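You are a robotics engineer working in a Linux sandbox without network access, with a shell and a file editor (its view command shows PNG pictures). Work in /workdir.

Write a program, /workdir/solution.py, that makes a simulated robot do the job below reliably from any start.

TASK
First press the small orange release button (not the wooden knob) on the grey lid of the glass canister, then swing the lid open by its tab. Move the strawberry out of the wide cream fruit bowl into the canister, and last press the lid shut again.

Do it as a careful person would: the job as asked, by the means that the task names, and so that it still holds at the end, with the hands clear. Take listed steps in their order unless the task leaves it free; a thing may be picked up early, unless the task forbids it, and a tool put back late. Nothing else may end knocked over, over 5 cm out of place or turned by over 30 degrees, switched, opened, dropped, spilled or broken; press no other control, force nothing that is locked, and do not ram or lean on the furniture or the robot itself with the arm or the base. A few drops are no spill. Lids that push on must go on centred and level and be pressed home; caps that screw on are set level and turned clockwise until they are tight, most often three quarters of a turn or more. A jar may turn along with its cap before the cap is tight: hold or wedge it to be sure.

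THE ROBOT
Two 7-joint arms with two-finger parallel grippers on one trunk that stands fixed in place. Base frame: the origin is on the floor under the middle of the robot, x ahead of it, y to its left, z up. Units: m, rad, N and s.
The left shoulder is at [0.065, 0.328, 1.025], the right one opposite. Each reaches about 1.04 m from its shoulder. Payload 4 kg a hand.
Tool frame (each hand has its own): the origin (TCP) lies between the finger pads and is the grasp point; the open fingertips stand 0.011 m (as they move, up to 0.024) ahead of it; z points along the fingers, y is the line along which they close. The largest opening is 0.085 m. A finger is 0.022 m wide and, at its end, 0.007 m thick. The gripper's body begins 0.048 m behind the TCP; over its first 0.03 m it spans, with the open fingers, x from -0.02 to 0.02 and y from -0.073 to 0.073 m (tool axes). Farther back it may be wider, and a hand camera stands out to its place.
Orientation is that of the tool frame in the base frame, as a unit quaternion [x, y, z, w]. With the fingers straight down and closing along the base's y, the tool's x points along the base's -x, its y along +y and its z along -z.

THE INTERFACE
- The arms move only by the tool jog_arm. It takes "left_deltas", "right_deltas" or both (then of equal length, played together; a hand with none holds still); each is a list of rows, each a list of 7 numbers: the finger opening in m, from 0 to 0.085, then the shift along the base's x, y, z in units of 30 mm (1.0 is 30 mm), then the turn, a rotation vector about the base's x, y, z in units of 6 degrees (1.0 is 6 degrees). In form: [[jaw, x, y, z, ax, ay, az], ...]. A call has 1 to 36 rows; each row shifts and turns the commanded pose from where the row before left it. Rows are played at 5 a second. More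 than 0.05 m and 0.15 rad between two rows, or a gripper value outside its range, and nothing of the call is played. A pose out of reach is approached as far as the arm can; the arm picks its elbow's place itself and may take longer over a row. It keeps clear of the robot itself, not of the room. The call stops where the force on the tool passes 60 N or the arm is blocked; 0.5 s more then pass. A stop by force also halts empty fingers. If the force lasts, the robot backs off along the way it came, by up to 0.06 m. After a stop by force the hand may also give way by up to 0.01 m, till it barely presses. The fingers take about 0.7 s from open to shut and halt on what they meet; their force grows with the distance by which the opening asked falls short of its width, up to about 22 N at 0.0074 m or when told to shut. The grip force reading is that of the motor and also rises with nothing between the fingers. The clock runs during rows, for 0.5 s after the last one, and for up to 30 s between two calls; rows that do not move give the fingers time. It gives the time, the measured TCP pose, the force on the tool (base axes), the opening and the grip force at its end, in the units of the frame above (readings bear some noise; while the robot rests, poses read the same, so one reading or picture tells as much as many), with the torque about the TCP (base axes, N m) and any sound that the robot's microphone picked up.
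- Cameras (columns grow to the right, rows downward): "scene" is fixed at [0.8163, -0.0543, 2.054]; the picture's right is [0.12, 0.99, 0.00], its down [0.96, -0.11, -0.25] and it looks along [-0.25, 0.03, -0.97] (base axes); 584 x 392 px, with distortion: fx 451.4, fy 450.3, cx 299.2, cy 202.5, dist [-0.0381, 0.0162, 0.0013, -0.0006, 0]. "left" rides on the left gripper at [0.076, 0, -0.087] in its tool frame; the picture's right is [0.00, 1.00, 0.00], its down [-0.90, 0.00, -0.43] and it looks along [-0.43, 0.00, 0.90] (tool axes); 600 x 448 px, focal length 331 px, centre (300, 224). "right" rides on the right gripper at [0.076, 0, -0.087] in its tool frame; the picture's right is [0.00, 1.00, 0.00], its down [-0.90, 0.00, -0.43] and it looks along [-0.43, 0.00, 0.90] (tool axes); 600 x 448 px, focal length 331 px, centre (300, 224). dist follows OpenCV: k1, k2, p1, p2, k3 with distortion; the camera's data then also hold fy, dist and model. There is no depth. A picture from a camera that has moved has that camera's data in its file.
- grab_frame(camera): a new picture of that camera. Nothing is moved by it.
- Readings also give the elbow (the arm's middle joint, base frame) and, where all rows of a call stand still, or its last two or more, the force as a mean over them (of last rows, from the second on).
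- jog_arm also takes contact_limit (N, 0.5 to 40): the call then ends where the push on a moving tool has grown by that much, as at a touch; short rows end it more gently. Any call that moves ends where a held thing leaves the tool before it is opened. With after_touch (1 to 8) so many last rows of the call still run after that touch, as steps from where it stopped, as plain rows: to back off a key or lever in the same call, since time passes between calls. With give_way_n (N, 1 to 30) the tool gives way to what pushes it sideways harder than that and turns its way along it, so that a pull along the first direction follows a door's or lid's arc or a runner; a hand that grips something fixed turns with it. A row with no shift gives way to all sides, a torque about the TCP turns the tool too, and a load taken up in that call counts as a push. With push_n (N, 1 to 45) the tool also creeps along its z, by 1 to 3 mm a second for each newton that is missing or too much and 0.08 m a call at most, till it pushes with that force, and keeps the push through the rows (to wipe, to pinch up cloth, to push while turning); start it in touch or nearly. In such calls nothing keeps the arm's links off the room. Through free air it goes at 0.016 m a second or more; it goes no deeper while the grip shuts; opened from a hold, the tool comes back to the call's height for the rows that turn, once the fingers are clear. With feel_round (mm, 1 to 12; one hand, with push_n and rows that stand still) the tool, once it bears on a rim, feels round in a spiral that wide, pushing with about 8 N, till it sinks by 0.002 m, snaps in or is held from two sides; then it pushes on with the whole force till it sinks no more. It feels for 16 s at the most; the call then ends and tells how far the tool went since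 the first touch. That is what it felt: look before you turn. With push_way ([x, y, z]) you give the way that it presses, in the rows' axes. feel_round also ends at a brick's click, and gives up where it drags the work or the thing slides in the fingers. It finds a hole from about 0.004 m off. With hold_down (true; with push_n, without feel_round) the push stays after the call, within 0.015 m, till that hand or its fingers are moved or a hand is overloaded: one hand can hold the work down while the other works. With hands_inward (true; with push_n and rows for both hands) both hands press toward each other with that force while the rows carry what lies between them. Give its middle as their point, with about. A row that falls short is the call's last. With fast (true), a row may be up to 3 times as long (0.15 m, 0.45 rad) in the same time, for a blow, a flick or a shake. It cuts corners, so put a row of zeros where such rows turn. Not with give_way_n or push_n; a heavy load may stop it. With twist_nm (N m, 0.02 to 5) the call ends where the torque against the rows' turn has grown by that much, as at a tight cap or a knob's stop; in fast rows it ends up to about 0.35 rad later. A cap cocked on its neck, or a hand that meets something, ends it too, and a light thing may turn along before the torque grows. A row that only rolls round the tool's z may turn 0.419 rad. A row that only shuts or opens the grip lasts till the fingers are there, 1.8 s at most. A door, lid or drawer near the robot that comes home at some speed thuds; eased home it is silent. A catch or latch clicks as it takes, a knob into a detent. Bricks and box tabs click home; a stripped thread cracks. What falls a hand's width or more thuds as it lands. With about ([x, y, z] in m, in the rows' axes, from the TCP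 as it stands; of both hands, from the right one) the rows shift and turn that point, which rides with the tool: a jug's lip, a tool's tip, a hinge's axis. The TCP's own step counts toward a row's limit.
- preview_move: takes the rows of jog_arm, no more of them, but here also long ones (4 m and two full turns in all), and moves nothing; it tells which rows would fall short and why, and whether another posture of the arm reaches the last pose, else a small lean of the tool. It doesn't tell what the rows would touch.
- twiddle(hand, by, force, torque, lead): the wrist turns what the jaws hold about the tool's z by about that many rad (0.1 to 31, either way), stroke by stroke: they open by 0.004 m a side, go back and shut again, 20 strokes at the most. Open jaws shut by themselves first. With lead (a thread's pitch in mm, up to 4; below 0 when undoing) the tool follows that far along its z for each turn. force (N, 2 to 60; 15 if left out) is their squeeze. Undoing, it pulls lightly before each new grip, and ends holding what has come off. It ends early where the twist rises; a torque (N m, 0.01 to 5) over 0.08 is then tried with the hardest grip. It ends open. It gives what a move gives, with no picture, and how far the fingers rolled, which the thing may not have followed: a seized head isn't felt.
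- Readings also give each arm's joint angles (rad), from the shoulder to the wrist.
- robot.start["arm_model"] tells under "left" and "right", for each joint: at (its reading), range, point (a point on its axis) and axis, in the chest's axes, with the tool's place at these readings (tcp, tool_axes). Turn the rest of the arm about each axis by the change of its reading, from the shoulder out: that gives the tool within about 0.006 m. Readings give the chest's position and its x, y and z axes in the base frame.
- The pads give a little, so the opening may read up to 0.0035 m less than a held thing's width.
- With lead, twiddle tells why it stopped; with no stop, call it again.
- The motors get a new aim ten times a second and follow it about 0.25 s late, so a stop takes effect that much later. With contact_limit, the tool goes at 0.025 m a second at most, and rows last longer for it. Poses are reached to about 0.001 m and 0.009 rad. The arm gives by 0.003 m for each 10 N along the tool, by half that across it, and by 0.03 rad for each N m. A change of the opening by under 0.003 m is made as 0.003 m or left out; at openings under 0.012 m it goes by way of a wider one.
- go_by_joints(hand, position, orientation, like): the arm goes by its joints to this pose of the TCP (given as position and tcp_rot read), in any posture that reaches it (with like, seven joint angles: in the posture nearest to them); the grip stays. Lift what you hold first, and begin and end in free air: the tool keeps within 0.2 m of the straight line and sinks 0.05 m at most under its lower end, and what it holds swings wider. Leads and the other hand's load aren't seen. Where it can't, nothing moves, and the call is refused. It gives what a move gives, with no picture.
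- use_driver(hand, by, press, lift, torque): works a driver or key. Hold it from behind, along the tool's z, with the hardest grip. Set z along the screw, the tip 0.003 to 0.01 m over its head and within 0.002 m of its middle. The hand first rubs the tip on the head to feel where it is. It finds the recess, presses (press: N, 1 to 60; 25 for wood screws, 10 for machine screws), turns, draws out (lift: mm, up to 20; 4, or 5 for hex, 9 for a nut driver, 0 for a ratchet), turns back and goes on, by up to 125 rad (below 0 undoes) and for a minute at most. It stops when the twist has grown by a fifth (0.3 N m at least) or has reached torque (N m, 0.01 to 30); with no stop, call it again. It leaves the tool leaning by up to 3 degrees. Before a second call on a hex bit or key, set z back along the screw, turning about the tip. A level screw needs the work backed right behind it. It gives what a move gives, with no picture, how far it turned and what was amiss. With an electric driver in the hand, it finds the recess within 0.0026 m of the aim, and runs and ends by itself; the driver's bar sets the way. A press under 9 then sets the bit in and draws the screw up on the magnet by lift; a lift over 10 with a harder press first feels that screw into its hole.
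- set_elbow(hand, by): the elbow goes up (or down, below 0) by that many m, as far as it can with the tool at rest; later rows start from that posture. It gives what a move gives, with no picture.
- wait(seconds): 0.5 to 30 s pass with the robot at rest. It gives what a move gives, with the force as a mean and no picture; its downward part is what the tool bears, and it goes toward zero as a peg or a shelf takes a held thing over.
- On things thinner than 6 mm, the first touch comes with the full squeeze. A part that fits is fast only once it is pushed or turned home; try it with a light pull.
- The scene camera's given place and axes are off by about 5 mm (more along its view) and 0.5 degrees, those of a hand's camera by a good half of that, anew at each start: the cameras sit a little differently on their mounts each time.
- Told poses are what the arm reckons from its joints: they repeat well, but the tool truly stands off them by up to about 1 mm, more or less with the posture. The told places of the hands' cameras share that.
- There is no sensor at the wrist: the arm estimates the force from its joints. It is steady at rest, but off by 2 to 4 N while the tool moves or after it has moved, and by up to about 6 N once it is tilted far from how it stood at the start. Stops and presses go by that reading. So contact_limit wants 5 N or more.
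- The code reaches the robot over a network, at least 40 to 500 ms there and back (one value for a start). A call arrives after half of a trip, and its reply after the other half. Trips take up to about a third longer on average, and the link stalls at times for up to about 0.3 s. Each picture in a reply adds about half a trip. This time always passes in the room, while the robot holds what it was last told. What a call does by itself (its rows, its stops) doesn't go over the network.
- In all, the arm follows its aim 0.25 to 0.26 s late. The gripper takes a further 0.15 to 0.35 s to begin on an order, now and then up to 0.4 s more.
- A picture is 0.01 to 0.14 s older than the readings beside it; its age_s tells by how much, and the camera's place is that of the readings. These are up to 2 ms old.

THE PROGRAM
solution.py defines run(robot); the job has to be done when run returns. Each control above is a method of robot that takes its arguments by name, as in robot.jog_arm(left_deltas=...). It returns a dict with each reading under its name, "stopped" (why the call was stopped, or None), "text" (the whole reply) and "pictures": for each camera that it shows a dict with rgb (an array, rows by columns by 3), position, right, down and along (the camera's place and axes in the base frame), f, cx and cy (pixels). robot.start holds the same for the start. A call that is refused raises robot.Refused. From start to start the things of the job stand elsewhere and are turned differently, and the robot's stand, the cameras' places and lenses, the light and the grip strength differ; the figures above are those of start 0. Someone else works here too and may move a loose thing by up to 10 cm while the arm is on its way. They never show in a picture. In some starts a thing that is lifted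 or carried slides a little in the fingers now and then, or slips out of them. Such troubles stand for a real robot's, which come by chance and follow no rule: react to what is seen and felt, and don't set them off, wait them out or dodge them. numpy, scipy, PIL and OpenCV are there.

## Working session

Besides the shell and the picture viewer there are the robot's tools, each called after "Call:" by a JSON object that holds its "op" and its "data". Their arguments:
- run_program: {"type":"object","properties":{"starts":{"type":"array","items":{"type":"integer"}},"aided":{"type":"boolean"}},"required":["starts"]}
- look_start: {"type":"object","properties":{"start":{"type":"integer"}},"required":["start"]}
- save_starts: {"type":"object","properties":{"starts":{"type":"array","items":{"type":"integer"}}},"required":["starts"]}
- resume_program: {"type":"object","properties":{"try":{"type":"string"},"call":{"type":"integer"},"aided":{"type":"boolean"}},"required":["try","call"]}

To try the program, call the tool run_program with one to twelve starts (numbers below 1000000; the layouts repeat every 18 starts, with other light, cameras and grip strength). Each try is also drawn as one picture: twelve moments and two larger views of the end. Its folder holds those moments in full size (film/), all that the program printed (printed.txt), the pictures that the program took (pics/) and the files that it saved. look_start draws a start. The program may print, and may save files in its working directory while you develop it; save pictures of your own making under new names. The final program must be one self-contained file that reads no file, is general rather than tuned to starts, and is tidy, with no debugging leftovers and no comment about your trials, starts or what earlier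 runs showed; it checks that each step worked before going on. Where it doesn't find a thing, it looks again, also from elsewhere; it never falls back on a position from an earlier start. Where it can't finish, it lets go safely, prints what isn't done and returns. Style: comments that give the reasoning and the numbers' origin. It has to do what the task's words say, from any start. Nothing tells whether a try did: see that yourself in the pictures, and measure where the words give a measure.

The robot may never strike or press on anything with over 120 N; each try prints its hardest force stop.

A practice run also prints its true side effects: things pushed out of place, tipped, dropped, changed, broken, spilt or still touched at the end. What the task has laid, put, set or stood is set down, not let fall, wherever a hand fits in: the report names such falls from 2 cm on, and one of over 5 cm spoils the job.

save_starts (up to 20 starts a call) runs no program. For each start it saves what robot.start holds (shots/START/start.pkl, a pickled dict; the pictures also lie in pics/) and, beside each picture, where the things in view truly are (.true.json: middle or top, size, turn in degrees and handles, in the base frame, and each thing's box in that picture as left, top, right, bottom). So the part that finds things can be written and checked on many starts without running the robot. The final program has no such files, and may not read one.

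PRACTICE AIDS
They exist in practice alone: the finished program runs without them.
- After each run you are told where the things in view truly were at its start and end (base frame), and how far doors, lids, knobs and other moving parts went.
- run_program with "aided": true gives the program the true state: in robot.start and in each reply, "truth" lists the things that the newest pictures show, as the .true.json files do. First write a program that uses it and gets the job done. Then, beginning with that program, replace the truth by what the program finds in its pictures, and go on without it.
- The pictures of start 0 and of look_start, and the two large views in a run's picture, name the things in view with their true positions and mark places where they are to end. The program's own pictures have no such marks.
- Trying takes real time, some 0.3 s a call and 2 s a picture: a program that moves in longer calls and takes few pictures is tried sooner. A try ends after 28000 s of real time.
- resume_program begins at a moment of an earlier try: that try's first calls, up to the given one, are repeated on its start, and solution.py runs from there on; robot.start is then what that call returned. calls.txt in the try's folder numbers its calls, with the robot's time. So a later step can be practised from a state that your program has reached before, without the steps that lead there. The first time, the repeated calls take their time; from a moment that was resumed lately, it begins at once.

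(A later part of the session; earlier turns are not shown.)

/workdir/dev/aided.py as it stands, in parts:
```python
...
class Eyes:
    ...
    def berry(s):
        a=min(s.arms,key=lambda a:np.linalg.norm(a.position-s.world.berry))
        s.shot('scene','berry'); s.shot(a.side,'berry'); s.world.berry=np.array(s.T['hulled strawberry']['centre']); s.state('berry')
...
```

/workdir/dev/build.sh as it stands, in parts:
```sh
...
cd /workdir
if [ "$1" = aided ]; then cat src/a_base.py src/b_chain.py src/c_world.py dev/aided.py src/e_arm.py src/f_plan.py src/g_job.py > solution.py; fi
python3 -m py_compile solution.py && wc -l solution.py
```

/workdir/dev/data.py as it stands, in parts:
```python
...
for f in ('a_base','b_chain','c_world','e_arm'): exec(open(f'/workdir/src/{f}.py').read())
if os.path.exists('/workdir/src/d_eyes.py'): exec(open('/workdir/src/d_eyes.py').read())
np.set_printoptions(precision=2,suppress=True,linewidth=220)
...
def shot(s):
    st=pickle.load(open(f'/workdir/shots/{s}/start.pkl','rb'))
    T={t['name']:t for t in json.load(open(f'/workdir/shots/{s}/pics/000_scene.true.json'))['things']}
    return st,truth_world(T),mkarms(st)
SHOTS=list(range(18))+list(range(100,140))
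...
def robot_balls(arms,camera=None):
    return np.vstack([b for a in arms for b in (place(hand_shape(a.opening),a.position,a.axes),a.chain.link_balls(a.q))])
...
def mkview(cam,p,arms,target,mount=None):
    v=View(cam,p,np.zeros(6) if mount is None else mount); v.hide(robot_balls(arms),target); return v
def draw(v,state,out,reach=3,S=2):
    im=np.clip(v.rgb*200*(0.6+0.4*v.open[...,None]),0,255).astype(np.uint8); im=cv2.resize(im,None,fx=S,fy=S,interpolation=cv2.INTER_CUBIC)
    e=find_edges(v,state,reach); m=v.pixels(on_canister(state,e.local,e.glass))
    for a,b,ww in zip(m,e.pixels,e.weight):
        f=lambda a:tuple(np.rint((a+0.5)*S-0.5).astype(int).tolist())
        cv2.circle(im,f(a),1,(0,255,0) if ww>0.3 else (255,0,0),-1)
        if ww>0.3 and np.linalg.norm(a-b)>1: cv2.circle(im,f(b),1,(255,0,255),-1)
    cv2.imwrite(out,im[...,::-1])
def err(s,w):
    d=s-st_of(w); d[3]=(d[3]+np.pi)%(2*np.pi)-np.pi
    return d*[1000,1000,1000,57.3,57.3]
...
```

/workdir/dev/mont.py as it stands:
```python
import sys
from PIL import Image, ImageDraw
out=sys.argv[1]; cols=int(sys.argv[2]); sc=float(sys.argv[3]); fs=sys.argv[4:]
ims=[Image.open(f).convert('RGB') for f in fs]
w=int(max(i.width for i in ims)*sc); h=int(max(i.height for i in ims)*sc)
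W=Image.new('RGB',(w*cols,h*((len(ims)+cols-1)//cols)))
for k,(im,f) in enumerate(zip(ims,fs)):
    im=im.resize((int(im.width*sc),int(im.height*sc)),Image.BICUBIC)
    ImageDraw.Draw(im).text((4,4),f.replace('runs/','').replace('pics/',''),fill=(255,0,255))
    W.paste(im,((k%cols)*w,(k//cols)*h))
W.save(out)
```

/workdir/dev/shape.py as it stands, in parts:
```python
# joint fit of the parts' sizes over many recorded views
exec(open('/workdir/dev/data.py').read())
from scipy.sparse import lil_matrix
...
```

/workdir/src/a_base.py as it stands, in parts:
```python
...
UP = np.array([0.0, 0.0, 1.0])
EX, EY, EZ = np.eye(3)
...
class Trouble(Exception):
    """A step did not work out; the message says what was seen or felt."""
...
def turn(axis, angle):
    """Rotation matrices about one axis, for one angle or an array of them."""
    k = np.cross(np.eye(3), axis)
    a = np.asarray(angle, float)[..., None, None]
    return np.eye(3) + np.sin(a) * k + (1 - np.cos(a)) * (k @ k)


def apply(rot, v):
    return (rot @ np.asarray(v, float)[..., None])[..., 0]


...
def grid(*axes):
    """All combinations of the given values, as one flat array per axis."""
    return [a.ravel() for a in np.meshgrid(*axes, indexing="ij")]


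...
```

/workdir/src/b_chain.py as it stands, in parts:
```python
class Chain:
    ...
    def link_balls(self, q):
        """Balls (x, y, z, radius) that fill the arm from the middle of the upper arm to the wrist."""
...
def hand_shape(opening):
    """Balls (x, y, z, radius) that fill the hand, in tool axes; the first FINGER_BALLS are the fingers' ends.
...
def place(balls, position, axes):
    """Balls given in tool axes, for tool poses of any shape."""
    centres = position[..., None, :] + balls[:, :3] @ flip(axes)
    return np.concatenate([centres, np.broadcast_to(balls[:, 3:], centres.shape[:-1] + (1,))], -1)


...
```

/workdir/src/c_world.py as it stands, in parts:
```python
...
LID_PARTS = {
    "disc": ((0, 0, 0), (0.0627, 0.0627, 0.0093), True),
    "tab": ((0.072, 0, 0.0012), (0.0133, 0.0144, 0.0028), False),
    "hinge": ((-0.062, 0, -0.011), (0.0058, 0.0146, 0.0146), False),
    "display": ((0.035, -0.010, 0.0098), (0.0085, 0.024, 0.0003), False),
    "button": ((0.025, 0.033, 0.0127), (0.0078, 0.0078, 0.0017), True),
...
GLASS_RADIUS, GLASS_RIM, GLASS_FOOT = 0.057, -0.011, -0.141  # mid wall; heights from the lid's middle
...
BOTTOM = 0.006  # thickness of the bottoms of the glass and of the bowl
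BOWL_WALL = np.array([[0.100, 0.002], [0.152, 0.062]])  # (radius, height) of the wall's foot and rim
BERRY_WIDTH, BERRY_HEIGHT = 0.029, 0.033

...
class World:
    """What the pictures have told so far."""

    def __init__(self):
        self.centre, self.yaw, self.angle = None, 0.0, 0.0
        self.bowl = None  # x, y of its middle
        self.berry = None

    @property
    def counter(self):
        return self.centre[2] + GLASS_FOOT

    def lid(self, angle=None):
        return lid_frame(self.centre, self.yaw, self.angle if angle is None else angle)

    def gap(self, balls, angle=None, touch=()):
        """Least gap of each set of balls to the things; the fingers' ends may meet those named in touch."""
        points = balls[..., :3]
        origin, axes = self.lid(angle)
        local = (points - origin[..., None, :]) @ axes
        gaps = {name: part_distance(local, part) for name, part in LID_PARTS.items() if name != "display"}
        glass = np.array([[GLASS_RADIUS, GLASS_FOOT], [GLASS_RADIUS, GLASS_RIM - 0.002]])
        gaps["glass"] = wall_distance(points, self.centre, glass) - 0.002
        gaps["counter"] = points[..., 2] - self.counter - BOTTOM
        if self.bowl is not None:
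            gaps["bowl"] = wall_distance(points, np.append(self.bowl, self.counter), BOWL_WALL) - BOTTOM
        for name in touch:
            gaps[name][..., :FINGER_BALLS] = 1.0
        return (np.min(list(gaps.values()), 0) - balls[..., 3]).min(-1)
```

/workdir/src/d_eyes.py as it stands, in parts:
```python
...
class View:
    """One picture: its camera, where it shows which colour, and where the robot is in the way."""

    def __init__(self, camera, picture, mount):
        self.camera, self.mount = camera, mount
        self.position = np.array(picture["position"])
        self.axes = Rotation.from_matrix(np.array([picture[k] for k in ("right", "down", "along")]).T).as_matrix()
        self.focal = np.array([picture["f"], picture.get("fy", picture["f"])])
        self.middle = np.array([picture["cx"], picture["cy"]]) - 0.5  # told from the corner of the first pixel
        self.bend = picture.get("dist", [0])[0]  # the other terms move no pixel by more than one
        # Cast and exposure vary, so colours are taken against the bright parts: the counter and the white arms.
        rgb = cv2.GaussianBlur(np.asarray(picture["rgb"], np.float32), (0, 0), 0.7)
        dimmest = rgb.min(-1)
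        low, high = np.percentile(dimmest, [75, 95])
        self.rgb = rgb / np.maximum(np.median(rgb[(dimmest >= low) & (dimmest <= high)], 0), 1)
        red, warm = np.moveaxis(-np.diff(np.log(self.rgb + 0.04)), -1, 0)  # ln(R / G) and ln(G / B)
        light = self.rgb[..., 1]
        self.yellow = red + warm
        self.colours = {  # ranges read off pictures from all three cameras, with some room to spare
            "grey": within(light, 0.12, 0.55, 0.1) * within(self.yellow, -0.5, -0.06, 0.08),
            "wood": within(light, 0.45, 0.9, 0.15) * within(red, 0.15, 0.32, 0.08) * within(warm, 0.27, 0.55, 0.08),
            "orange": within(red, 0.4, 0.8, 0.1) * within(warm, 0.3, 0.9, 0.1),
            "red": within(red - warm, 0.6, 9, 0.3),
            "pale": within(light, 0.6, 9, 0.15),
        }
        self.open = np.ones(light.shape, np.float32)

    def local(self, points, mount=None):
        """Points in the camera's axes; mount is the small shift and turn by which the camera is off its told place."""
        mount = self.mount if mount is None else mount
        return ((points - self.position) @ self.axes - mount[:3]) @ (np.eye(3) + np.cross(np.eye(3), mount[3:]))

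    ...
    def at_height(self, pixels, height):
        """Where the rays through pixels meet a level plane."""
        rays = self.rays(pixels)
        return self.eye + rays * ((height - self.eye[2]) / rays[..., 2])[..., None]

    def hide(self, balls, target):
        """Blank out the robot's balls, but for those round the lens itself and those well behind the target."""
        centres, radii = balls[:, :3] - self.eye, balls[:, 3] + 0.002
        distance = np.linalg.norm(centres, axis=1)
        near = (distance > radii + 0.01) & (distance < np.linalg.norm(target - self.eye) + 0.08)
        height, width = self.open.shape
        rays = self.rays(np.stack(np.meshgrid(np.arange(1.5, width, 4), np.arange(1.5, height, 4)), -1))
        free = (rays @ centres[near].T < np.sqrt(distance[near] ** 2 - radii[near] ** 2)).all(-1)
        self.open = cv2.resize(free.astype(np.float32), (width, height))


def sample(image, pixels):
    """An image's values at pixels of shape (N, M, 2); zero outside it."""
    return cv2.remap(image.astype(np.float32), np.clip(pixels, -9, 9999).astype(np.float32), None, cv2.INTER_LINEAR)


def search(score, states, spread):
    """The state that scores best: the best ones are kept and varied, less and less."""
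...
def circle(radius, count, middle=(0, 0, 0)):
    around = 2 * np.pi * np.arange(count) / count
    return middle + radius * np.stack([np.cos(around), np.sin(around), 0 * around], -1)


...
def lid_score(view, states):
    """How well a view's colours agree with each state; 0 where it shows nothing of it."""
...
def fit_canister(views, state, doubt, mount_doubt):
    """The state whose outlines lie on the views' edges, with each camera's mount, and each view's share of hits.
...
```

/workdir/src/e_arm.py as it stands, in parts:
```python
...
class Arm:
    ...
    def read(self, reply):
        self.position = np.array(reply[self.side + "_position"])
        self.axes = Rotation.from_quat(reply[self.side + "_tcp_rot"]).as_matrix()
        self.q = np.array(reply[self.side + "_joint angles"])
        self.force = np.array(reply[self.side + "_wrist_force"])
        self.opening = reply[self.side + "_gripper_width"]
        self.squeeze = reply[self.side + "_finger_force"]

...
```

```bash
cd /workdir && python3 - <<'E'
s=open('src/d_eyes.py').read()
s=s.replace('''    def __init__(self, camera, picture, mount):
        self.camera, self.mount = camera, mount
''','''    def __init__(self, camera, picture, mount, balls):
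        self.camera, self.mount, self.balls = camera, mount, balls
''')
s=s.replace('''    def hide(self, balls, target):''','''    def hide(self, target):''').replace("centres, radii = balls[:, :3] - self.eye, balls[:, 3] + 0.002","centres, radii = self.balls[:, :3] - self.eye, self.balls[:, 3] + 0.002")
s+='''

def rim_score(view, centres, counter):
    """The share of the bowl's rim that shows at each place: a band that is yellower than both its sides."""
    rings = [view.pixels(np.pad(centres, ((0, 0), (0, 1)))[:, None] + circle(radius, 48, (counter + RIM_HEIGHT) * UP))
             for radius in (0.146, 0.154, 0.157, 0.160, 0.167)]
    inner, *band, outer = (sample(view.yellow, ring) for ring in rings)
    ridge = np.mean(band, 0) - np.maximum(inner, outer)
    return (np.clip(ridge / 0.04, -0.3, 1) * sample(view.open, rings[0]) * sample(view.open, rings[-1])).mean(-1)


def red_spots(view):
    """Middle, width and height in pixels of each red patch, and whether all of it is in sight."""
    mask = (view.colours["red"] > 0.5).astype(np.uint8)
    for contour in cv2.findContours(mask, cv2.RETR_EXTERNAL, cv2.CHAIN_APPROX_NONE)[0]:
        low, high = contour[:, 0].min(0), contour[:, 0].max(0)
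        middle = (low + high) / 2
        yield middle, high - low + 1, sample(view.open, (contour + 2 * np.sign(contour - middle))).min() > 0.5


CAMERAS = ("scene", "left", "right")
# The told errors of the cameras' places (m; most along the view) and axes (rad).
MOUNT_DOUBT = {"scene": np.array([5, 5, 10, 9, 9, 9]) / 1000, "left": np.array([3, 3, 5, 5, 5, 5]) / 1000}
MOUNT_DOUBT["right"] = MOUNT_DOUBT["left"]


class Eyes:
    """Takes pictures and keeps the world up to date with them."""

    def __init__(self, robot, arms, world):
        self.robot, self.arms, self.world = robot, arms, world
        self.mounts = {camera: np.zeros(6) for camera in CAMERAS}
        self.random = np.random.default_rng(0)

    def shoot(self, cameras=CAMERAS):
        balls = np.vstack([place(hand_shape(arm.opening), arm.position, arm.axes) for arm in self.arms]
                          + [arm.chain.link_balls(arm.q) for arm in self.arms])
        return [View(camera, self.robot.grab_frame(camera=camera)["pictures"][camera], self.mounts[camera], balls)
                for camera in cameras]

    def discover_canister(self, views):
        """Without any guess: each wood-coloured pixel is tried as the knob, at any height that the arms can work at."""
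        seeds = []
        for view in views:
            view.hide(view.eye + 2 * view.axes[:, 2])
            # The knob stands on the grey lid, whereas wooden furniture has little grey round it.
            near_grey = cv2.dilate(view.colours["grey"], np.ones((15, 15)))
            pixels = np.argwhere(view.colours["wood"] * near_grey * view.open > 0.5)[:, ::-1]
            if len(pixels):
                pixels = self.random.choice(pixels, 8000)
                knobs = view.at_height(pixels, self.random.uniform(0.7, 1.3, len(pixels)))
                seeds += list(knobs[(knobs[:, 0] > 0.25) & (knobs[:, 0] < 1.1) & (np.abs(knobs[:, 1]) < 0.8)])
        if not seeds:
            raise Trouble("the canister is not to be seen")
        yaws = self.random.uniform(-np.pi, np.pi, len(seeds))
        seeds = np.column_stack([seeds - apply(turn(EZ, yaws), LID_PARTS["knob"][0]), yaws, 0 * yaws])
        guess = search(lambda states: sum(lid_score(view, states) for view in views), seeds, [0.015, 0.015, 0.03, 0.5, 0])
        self.settle(views, [guess], [0.02, 0.02, 0.05, 0.2, 1e-4], MOUNT_DOUBT)

    def find_canister(self, views, swung=False, calibrate=False):
        """Near its last place, or as far off as somebody may have moved it; swung leaves the lid's angle open."""
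        last = self.world.state
        for view in views:
            view.hide(last[:3])
        spread = np.array([0.06, 0.06, 0.02 * calibrate, 0.4, 0.2 * swung])
        seeds = last + spread * self.random.normal(size=(6000, 5)) * self.random.random((6000, 1)) ** 0.5
        guess = search(lambda states: sum(lid_score(view, states) for view in views), seeds, spread / 4)
        doubt = [0.01, 0.01, 0.02 if calibrate else 0.0003, 0.05, 0.1 if swung else 1e-4]
        mount_doubt = {camera: doubt * (1 if calibrate else 0.1) for camera, doubt in MOUNT_DOUBT.items()}
        mounts = self.settle(views, [last, guess], doubt, mount_doubt)
        if calibrate:
            self.mounts.update({camera: self.mounts[camera] + mount for camera, mount in mounts.items()})

    def settle(self, views, guesses, doubt, mount_doubt):
        fits = [fit_canister(views, guess, doubt, mount_doubt) for guess in guesses]
        state, mounts, hits = max(fits, key=lambda fit: fit[2][:, 0].sum())
        self.hits = [fit[2].tolist() for fit in fits]
        if hits[:, 0].sum() < max(40, 0.4 * hits[:, 1].sum()):
            raise Trouble("the canister is not to be seen")
        self.world.state = state
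        return mounts

    def find_bowl(self, views):
        """Round the berry at first, later round its last place; it stays there while too little of it shows."""
        world = self.world
        last = world.berry[:2] if world.bowl is None else world.bowl
        for view in views:
            view.hide(np.append(last, world.counter))

        def score(centres):
            return sum(rim_score(view, centres, world.counter) for view in views)

        found = search(score, last + np.transpose(grid(*[np.arange(-0.15, 0.151, 0.005)] * 2)), 0.003)
        self.score = score(found[None])[0]
        if score(found[None])[0] > 0.2:
            world.bowl = found
        elif world.bowl is None:
            raise Trouble("the bowl is not to be seen")

    def find_berry(self, views):
        """The red patch that has the berry's size where it would lie; a near and whole one is trusted most."""
        world, found = self.world, []
        for view in views:
            view.hide(world.centre if world.berry is None else world.berry)
            for middle, size, whole in red_spots(view):
                point = view.at_height(middle, world.counter + BERRY_HEIGHT / 2)
                for _ in range(3):
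                    point = view.at_height(middle, world.floor(point) + BERRY_HEIGHT / 2)
                depth = view.local(point)[2]
                size = size * depth / view.focal
                if 0.015 < size.min() and size.max() < 0.05 and np.linalg.norm(point - world.centre) < 0.8:
                    found.append((depth + (not whole), point, size[0], view.camera))
        self.found = found
        if not found:
            raise Trouble("the strawberry is not to be seen")
        _, world.berry, world.berry_width, _ = min(found, key=lambda spot: spot[0])
'''
open('src/d_eyes.py','w').write(s)
s=open('src/c_world.py').read()
s=s.replace('BERRY_WIDTH, BERRY_HEIGHT =','RIM_HEIGHT = 0.065\nBERRY_WIDTH, BERRY_HEIGHT =')
s=s.replace('''    @property
    def counter(self):
        return self.centre[2] + GLASS_FOOT
''','''    @property
    def state(self):
        return np.array([*self.centre, self.yaw, self.angle])

    @state.setter
    def state(self, state):
        self.centre, self.yaw, self.angle = state[:3], state[3], state[4]

    @property
    def counter(self):
        return self.centre[2] + GLASS_FOOT

    def in_glass(self, point):
        return np.linalg.norm(point[:2] - self.centre[:2]) < GLASS_RADIUS

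    def floor(self, point):
        """Height of what a thing at this place lies on: the counter, or the bottom of the glass or the bowl."""
        in_bowl = self.bowl is None or np.linalg.norm(point[:2] - self.bowl) < BOWL_WALL[0, 0]
        return self.counter + BOTTOM * (in_bowl or self.in_glass(point))
''')
open('src/c_world.py','w').write(s)
s=open('dev/data.py').read()
s=s.replace("v=View(cam,p,np.zeros(6) if mount is None else mount); v.hide(robot_balls(arms),target); return v","v=View(cam,p,np.zeros(6) if mount is None else mount,robot_balls(arms)); v.hide(target); return v")
open('dev/data.py','w').write(s)
E
cat > /tmp/s1.py <<'E'
exec(open('/workdir/dev/data.py').read())
np.set_printoptions(precision=1)
for s in SHOTS:
    st,tw,arms=shot(s); w=World(); rb=SimpleNamespace(grab_frame=lambda camera:st); e=Eyes(rb,arms,w); t=time.time()
    try:
        V=e.shoot(); e.discover_canister(V); print(s,err(w.state,tw),e.hits,end=' ')
        e.find_berry(V); e.find_bowl(V); print((w.berry-tw.berry)*1000,len(e.found),(w.bowl-tw.bowl)*1000,round(e.score,2),round(time.time()-t,1))
    except Trouble as x: print(s,'TROUBLE',x,getattr(e,'hits',0))
E
python3 /tmp/s1.py
```

```text
0 [-4.7  3.1 -2.5 -0.6  0. ] [[[82, 93], [0, 0], [0, 0]]] [-7.2 -3.5 -2. ] 1 [-0.4 -3.9] 0.48 1.8
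1 [-2.3 -1.3 -7.1  0.1 -0. ] [[[70, 72], [0, 0], [0, 0]]] [ 3.1  8.8 -6.6] 1 [ 5.3 11.7] 0.54 1.7
2 TROUBLE the canister is not to be seen [[[1, 65], [3, 95], [0, 0]]]
3 [-1.7 -0.9 -3.5  0.1  0. ] [[[90, 100], [0, 0], [0, 0]]] [-5.5 -3.7 -3. ] 2 [-4.3 -3.3] 0.83 1.5
4 [-3.7 -4.9  3.8 -0.4  0. ] [[[94, 103], [0, 0], [0, 0]]] [-17.8 -13.6   4.3] 1 [-15.8 -11.8] 0.59 1.6
5 [ 3.  -0.9  3.6 -0.   0. ] [[[90, 100], [0, 0], [0, 0]]] [8.5 4.5 4.1] 1 [10.   5.7] 0.79 1.6
6 [-1.8 -5.6  0.6  0.3 -0. ] [[[92, 99], [0, 0], [0, 0]]] [-12.4  -6.3   1.1] 2 [-10.3  -5.8] 0.62 1.6
7 [ 6.2  0.6 -7.8  0.5  0. ] [[[79, 85], [0, 0], [0, 0]]] [ 6.1  8.1 -7.3] 1 [6.9 8.9] 0.56 1.3
8 [-0.3  4.2 -0.3 -0.5 -0. ] [[[72, 82], [0, 0], [0, 0]]] [-8.6 10.5  0.2] 1 [-4.2  7.7] 0.54 1.4
9 [  7.7  -4.2 -15.8  -0.    0. ] [[[86, 98], [3, 22], [0, 0]]] [  8.2  -9.1 -15.3] 1 [ 7.4 -6.6] 0.77 1.7
10 [-0.9 -0.7  0.2 -0.2  0. ] [[[86, 92], [0, 0], [0, 0]]] [-5.1 -5.5  0.7] 2 [-3.4  5. ] 0.53 1.6
11 [ 3.  -1.8  4.5  0.1  0. ] [[[91, 109], [0, 0], [0, 0]]] [-2.9 -8.1  5. ] 1 [ 0.2 -5.6] 0.53 1.7
12 [-2.   4.5  3.5  0.3 -0. ] [[[80, 91], [0, 0], [0, 0]]] [-0.7 -3.9  4. ] 1 [ 1.9 -2.1] 0.57 1.6
13 [ 4.2  0.4  1.3 -0.3 -0. ] [[[87, 100], [0, 0], [0, 0]]] [-6.4  1.7  1.8] 2 [2.8 5.4] 0.88 1.6
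14 [-7.2 -5.1 -8.2 -0.8  0. ] [[[105, 107], [0, 0], [0, 0]]] [ 9.5 -4.3 -7.7] 2 [ 1.  -6.1] 0.94 1.6
15 [  1.8 -16.2 -10.1  -0.4  -0. ] [[[90, 99], [0, 0], [0, 0]]] [-2.6 -9.  -9.6] 1 [ 0.4 -7.1] 1.0 1.4
16 [ 3.5 11.4 -5.1 -0.2 -0. ] [[[101, 111], [0, 0], [0, 0]]] [-5.8 12.  -4.6] 1 [-5.4 14.1] 0.9 1.4
17 [ 0.4 -0.1 -4.1  0.5 -0. ] [[[99, 106], [10, 15], [0, 0]]] [-8.1 -4.  -3.6] 1 [-6.3 -6.1] 0.96 1.6
100 [ 4.8  0.1 -5.7  0.1  0. ] [[[93, 99], [0, 0], [0, 0]]] [ 5.7 -4.3 -5.2] 2 [-0.2  7. ] 0.43 1.5
101 [-2.2 -6.1  1.6  0.3 -0. ] [[[78, 90], [0, 0], [0, 0]]] [-2.5 -9.2  2.1] 1 [ 1.4 -8.2] 0.4 1.7
102 [ 8.4 -9.3  5.5  0.1 -0. ] [[[73, 87], [0, 0], [0, 0]]] [  8.3 -16.5   6. ] 1 [  9.  -14.1] 0.87 1.7
103 [ -0.9  -2.5 -14.   -0.1  -0. ] [[[86, 95], [0, 0], [0, 0]]] [ 18.4  -2.2 -13.5] 2 [-7.4  6.6] 0.48 1.5
104 [ 1.   4.8  2.3 -0.2  0. ] [[[92, 98], [0, 0], [0, 0]]] [-5.6  8.   2.8] 2 [-3.2 -1.6] 0.7 1.7
105 [ 1.8  6.8 -0.1  0.2  0. ] [[[89, 99], [0, 0], [0, 0]]] [-5.8  7.   0.4] 1 [-2.1  8.9] 0.49 1.6
106 [ 0.7  0.2  1.6 -1.   0. ] [[[78, 90], [0, 0], [0, 0]]] [-6.6 -5.1  2.1] 1 [-4.2 -7.3] 0.47 1.6
107 [-2.6 -2.5 -4.7 -0.2  0. ] [[[97, 100], [88, 91], [0, 0]]] [  8.2 -11.   -4.2] 1 [ 10.7 -10.7] 0.96 1.6
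108 [-0.7  7.1 -3.1 -0.  -0. ] [[[83, 97], [0, 0], [0, 0]]] [-1.2  9.1 -2.6] 1 [ 0.8 10.2] 0.58 1.6
109 [-10.2   7.4   0.5  -0.6  -0. ] [[[71, 80], [0, 0], [0, 0]]] [-9.  9.  1.] 1 [-9.1 11.8] 0.6 1.5
110 [ 4.3 -2.4 -5.2  0.4  0. ] [[[79, 82], [0, 0], [0, 0]]] [12.3 -5.9 -4.7] 1 [16.3 -3.5] 0.44 1.6
111 [  0.8  -3.5 -10.6  -0.2   0. ] [[[93, 98], [0, 0], [0, 0]]] [ 15.4  -2.7 -10.1] 2 [-8.3  7.5] 0.95 1.4
112 [ 0.3  4.1  2.1 -0.4 -0. ] [[[94, 103], [0, 0], [0, 0]]] [-6.3 11.   2.6] 1 [-4.7 12. ] 0.77 1.5
113 [-10.3   4.3   2.7  -0.2  -0. ] [[[80, 87], [0, 0], [0, 0]]] [-11.3   4.3   3.2] 1 [-6.2  7.3] 0.48 1.5
114 [ -0.2 -13.2  -4.8   1.1  -0. ] [[[90, 104], [0, 0], [0, 0]]] [-6.  -8.8 -4.3] 2 [ -7.1 -10. ] 0.48 1.5
115 [ 3.1 -2.1 -5.7  0.2  0. ] [[[73, 81], [0, 0], [0, 0]]] [ 4.   3.9 -5.2] 1 [5.6 5.8] 0.56 1.4
116 [  3.2   3.5 -10.3   0.    0. ] [[[90, 96], [0, 0], [0, 1]]] [-1.6 18.6 -9.8] 1 [-2.3 21.4] 0.47 1.6
117 [ 2.2  1.3 -1.2  1.4 -0. ] [[[53, 71], [6, 18], [0, 0]]] [-1.4  8.  -0.7] 1 [5.9 9.1] 0.47 1.6
118 [ 3.8 -2.2 -2.4  0.2 -0. ] [[[84, 92], [0, 0], [8, 9]]] [-0.2 -5.8 -1.9] 2 [-1.3 -5. ] 0.76 1.7
119 [ 4.   0.3 -1.   0.7  0. ] [[[102, 108], [0, 0], [0, 0]]] [ 2.   9.6 -0.5] 1 [ 3.8 13.1] 0.71 1.7
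120 [ 3.5 -1.7 -0.4 -0.3 -0. ] [[[93, 101], [0, 0], [0, 0]]] [ 2.9 -2.4  0.1] 1 [ 5.7 -3.2] 0.81 1.6
121 [ 2.8 -1.8 -2.1 -0.5 -0. ] [[[93, 97], [0, 0], [5, 5]]] [ 6.6 -7.  -1.6] 2 [ 8.8 -4.5] 1.16 1.6
122 [ 4.3  8.1 -5.7 -0.5 -0. ] [[[100, 105], [0, 0], [0, 0]]] [ 4.9  1.2 -5.2] 2 [2.9 8.3] 0.88 1.7
123 [-3.  -6.7 -9.2 -0.2  0. ] [[[99, 100], [0, 0], [0, 0]]] [-8.9 -8.1 -8.7] 1 [-6.8 -6.8] 0.81 1.6
124 [ -2.   -5.7 -15.1  -0.7   0. ] [[[82, 85], [0, 0], [3, 6]]] [  5.7  -8.  -14.6] 1 [ 5.5 -6.8] 0.57 1.7
125 [ 1.9 -4.5 -7.6  0.1  0. ] [[[88, 101], [1, 12], [0, 0]]] [-10.9  -7.7  -7.1] 1 [-8.2 -7.5] 0.61 1.8
126 [  3.5  18.1 -44.7  -0.3   0. ] [[[74, 93], [3, 3], [0, 0]]] [ 10.4   3.9 -44.2] 1 [15.6  4.9] 0.92 1.9
127 [ -1.5  -1.3 -14.2  -0.5   0. ] [[[70, 79], [0, 0], [0, 14]]] [ 10.9  -6.3 -13.7] 1 [13.  -3.6] 0.58 1.8
128 [-7.5  7.8  3.5 -0.4 -0. ] [[[87, 99], [0, 0], [0, 0]]] [-14.1   2.9   4. ] 1 [-12.    1.5] 0.51 1.8
129 [ 7.9  7.3  5.8  0.1 -0. ] [[[91, 99], [0, 0], [0, 0]]] [-11.3   6.5   6.3] 2 [ 5.3 10.3] 0.91 1.6
130 [-1.  -0.8  3.6  0.   0. ] [[[91, 102], [0, 0], [0, 0]]] [-10.5   1.4   4.1] 1 [-10.4   2. ] 0.6 1.7
131 [ 3.2  1.6 -1.7  0.7 -0. ] [[[88, 104], [0, 0], [0, 0]]] [ 0.9 -4.4 -1.2] 1 [ 2.9 -2.2] 0.85 1.7
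132 [ 1.  -1.6  1.9 -0.2 -0. ] [[[97, 107], [0, 0], [14, 14]]] [-4.6 -5.4  2.4] 1 [-3.7 -1.9] 0.71 1.7
133 [ -0.3   3.3 -13.4   1.    0. ] [[[75, 84], [0, 0], [0, 4]]] [ -7.4  27.7 -12.9] 1 [-8.1 28.8] 0.6 1.8
134 [ 2.1 -1.3 -4.3 -0.3  0. ] [[[88, 92], [0, 0], [0, 0]]] [-0.7  4.5 -3.8] 1 [1.4 6.5] 0.64 1.9
135 [  6.3  -3.3 -16.2   0.1   0. ] [[[81, 93], [1, 22], [0, 0]]] [ 16.2 -10.1 -15.7] 1 [ 22.2 -10. ] 0.97 1.9
136 [ 5.  -1.9 -4.6  0.2 -0. ] [[[87, 101], [0, 0], [0, 0]]] [ 5.3  2.5 -4.1] 2 [ 6.  -6.2] 1.13 1.7
137 [-5.6 -1.7  3.3  0.2  0. ] [[[86, 96], [0, 0], [0, 0]]] [-12.    6.7   3.8] 1 [-7.6 11.1] 0.4 2.0
138 [ 6.1 -4.6 -4.8 -0.2  0. ] [[[92, 104], [0, 0], [0, 0]]] [ -2.2 -17.1  -4.3] 1 [  4.2 -19.2] 0.39 2.0
139 [-5.6 -4.6 -4.5  0.2 -0. ] [[[103, 106], [0, 0], [6, 6]]] [-5.9 -4.9 -4. ] 2 [-6.6 -3.4] 0.78 1.8
```

```bash
cd /workdir && cat > /tmp/s2.py <<'E'
exec(open('/workdir/dev/data.py').read())
st,tw,arms=shot(2); w=World(); rb=SimpleNamespace(grab_frame=lambda camera:st); e=Eyes(rb,arms,w)
V=e.shoot()
def settle(views,g,*a):
    print(g[0],[lid_score(v,np.array([g[0],tw.state])) for v in views])
    for k,v in enumerate(views): draw(v,g[0],f'/tmp/mp/{k}.png')
e.settle=settle; e.discover_canister(V)
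os.system('python3 /workdir/dev/mont.py /tmp/m.png 2 0.6 /tmp/mp/[01].png')
E
python3 /tmp/s2.py
```

```text
[ 0.53  0.65  0.91 -1.38  0.  ] [array([1.85, 2.7 ]), array([1.31, 0.  ]), array([0., 0.])]
```

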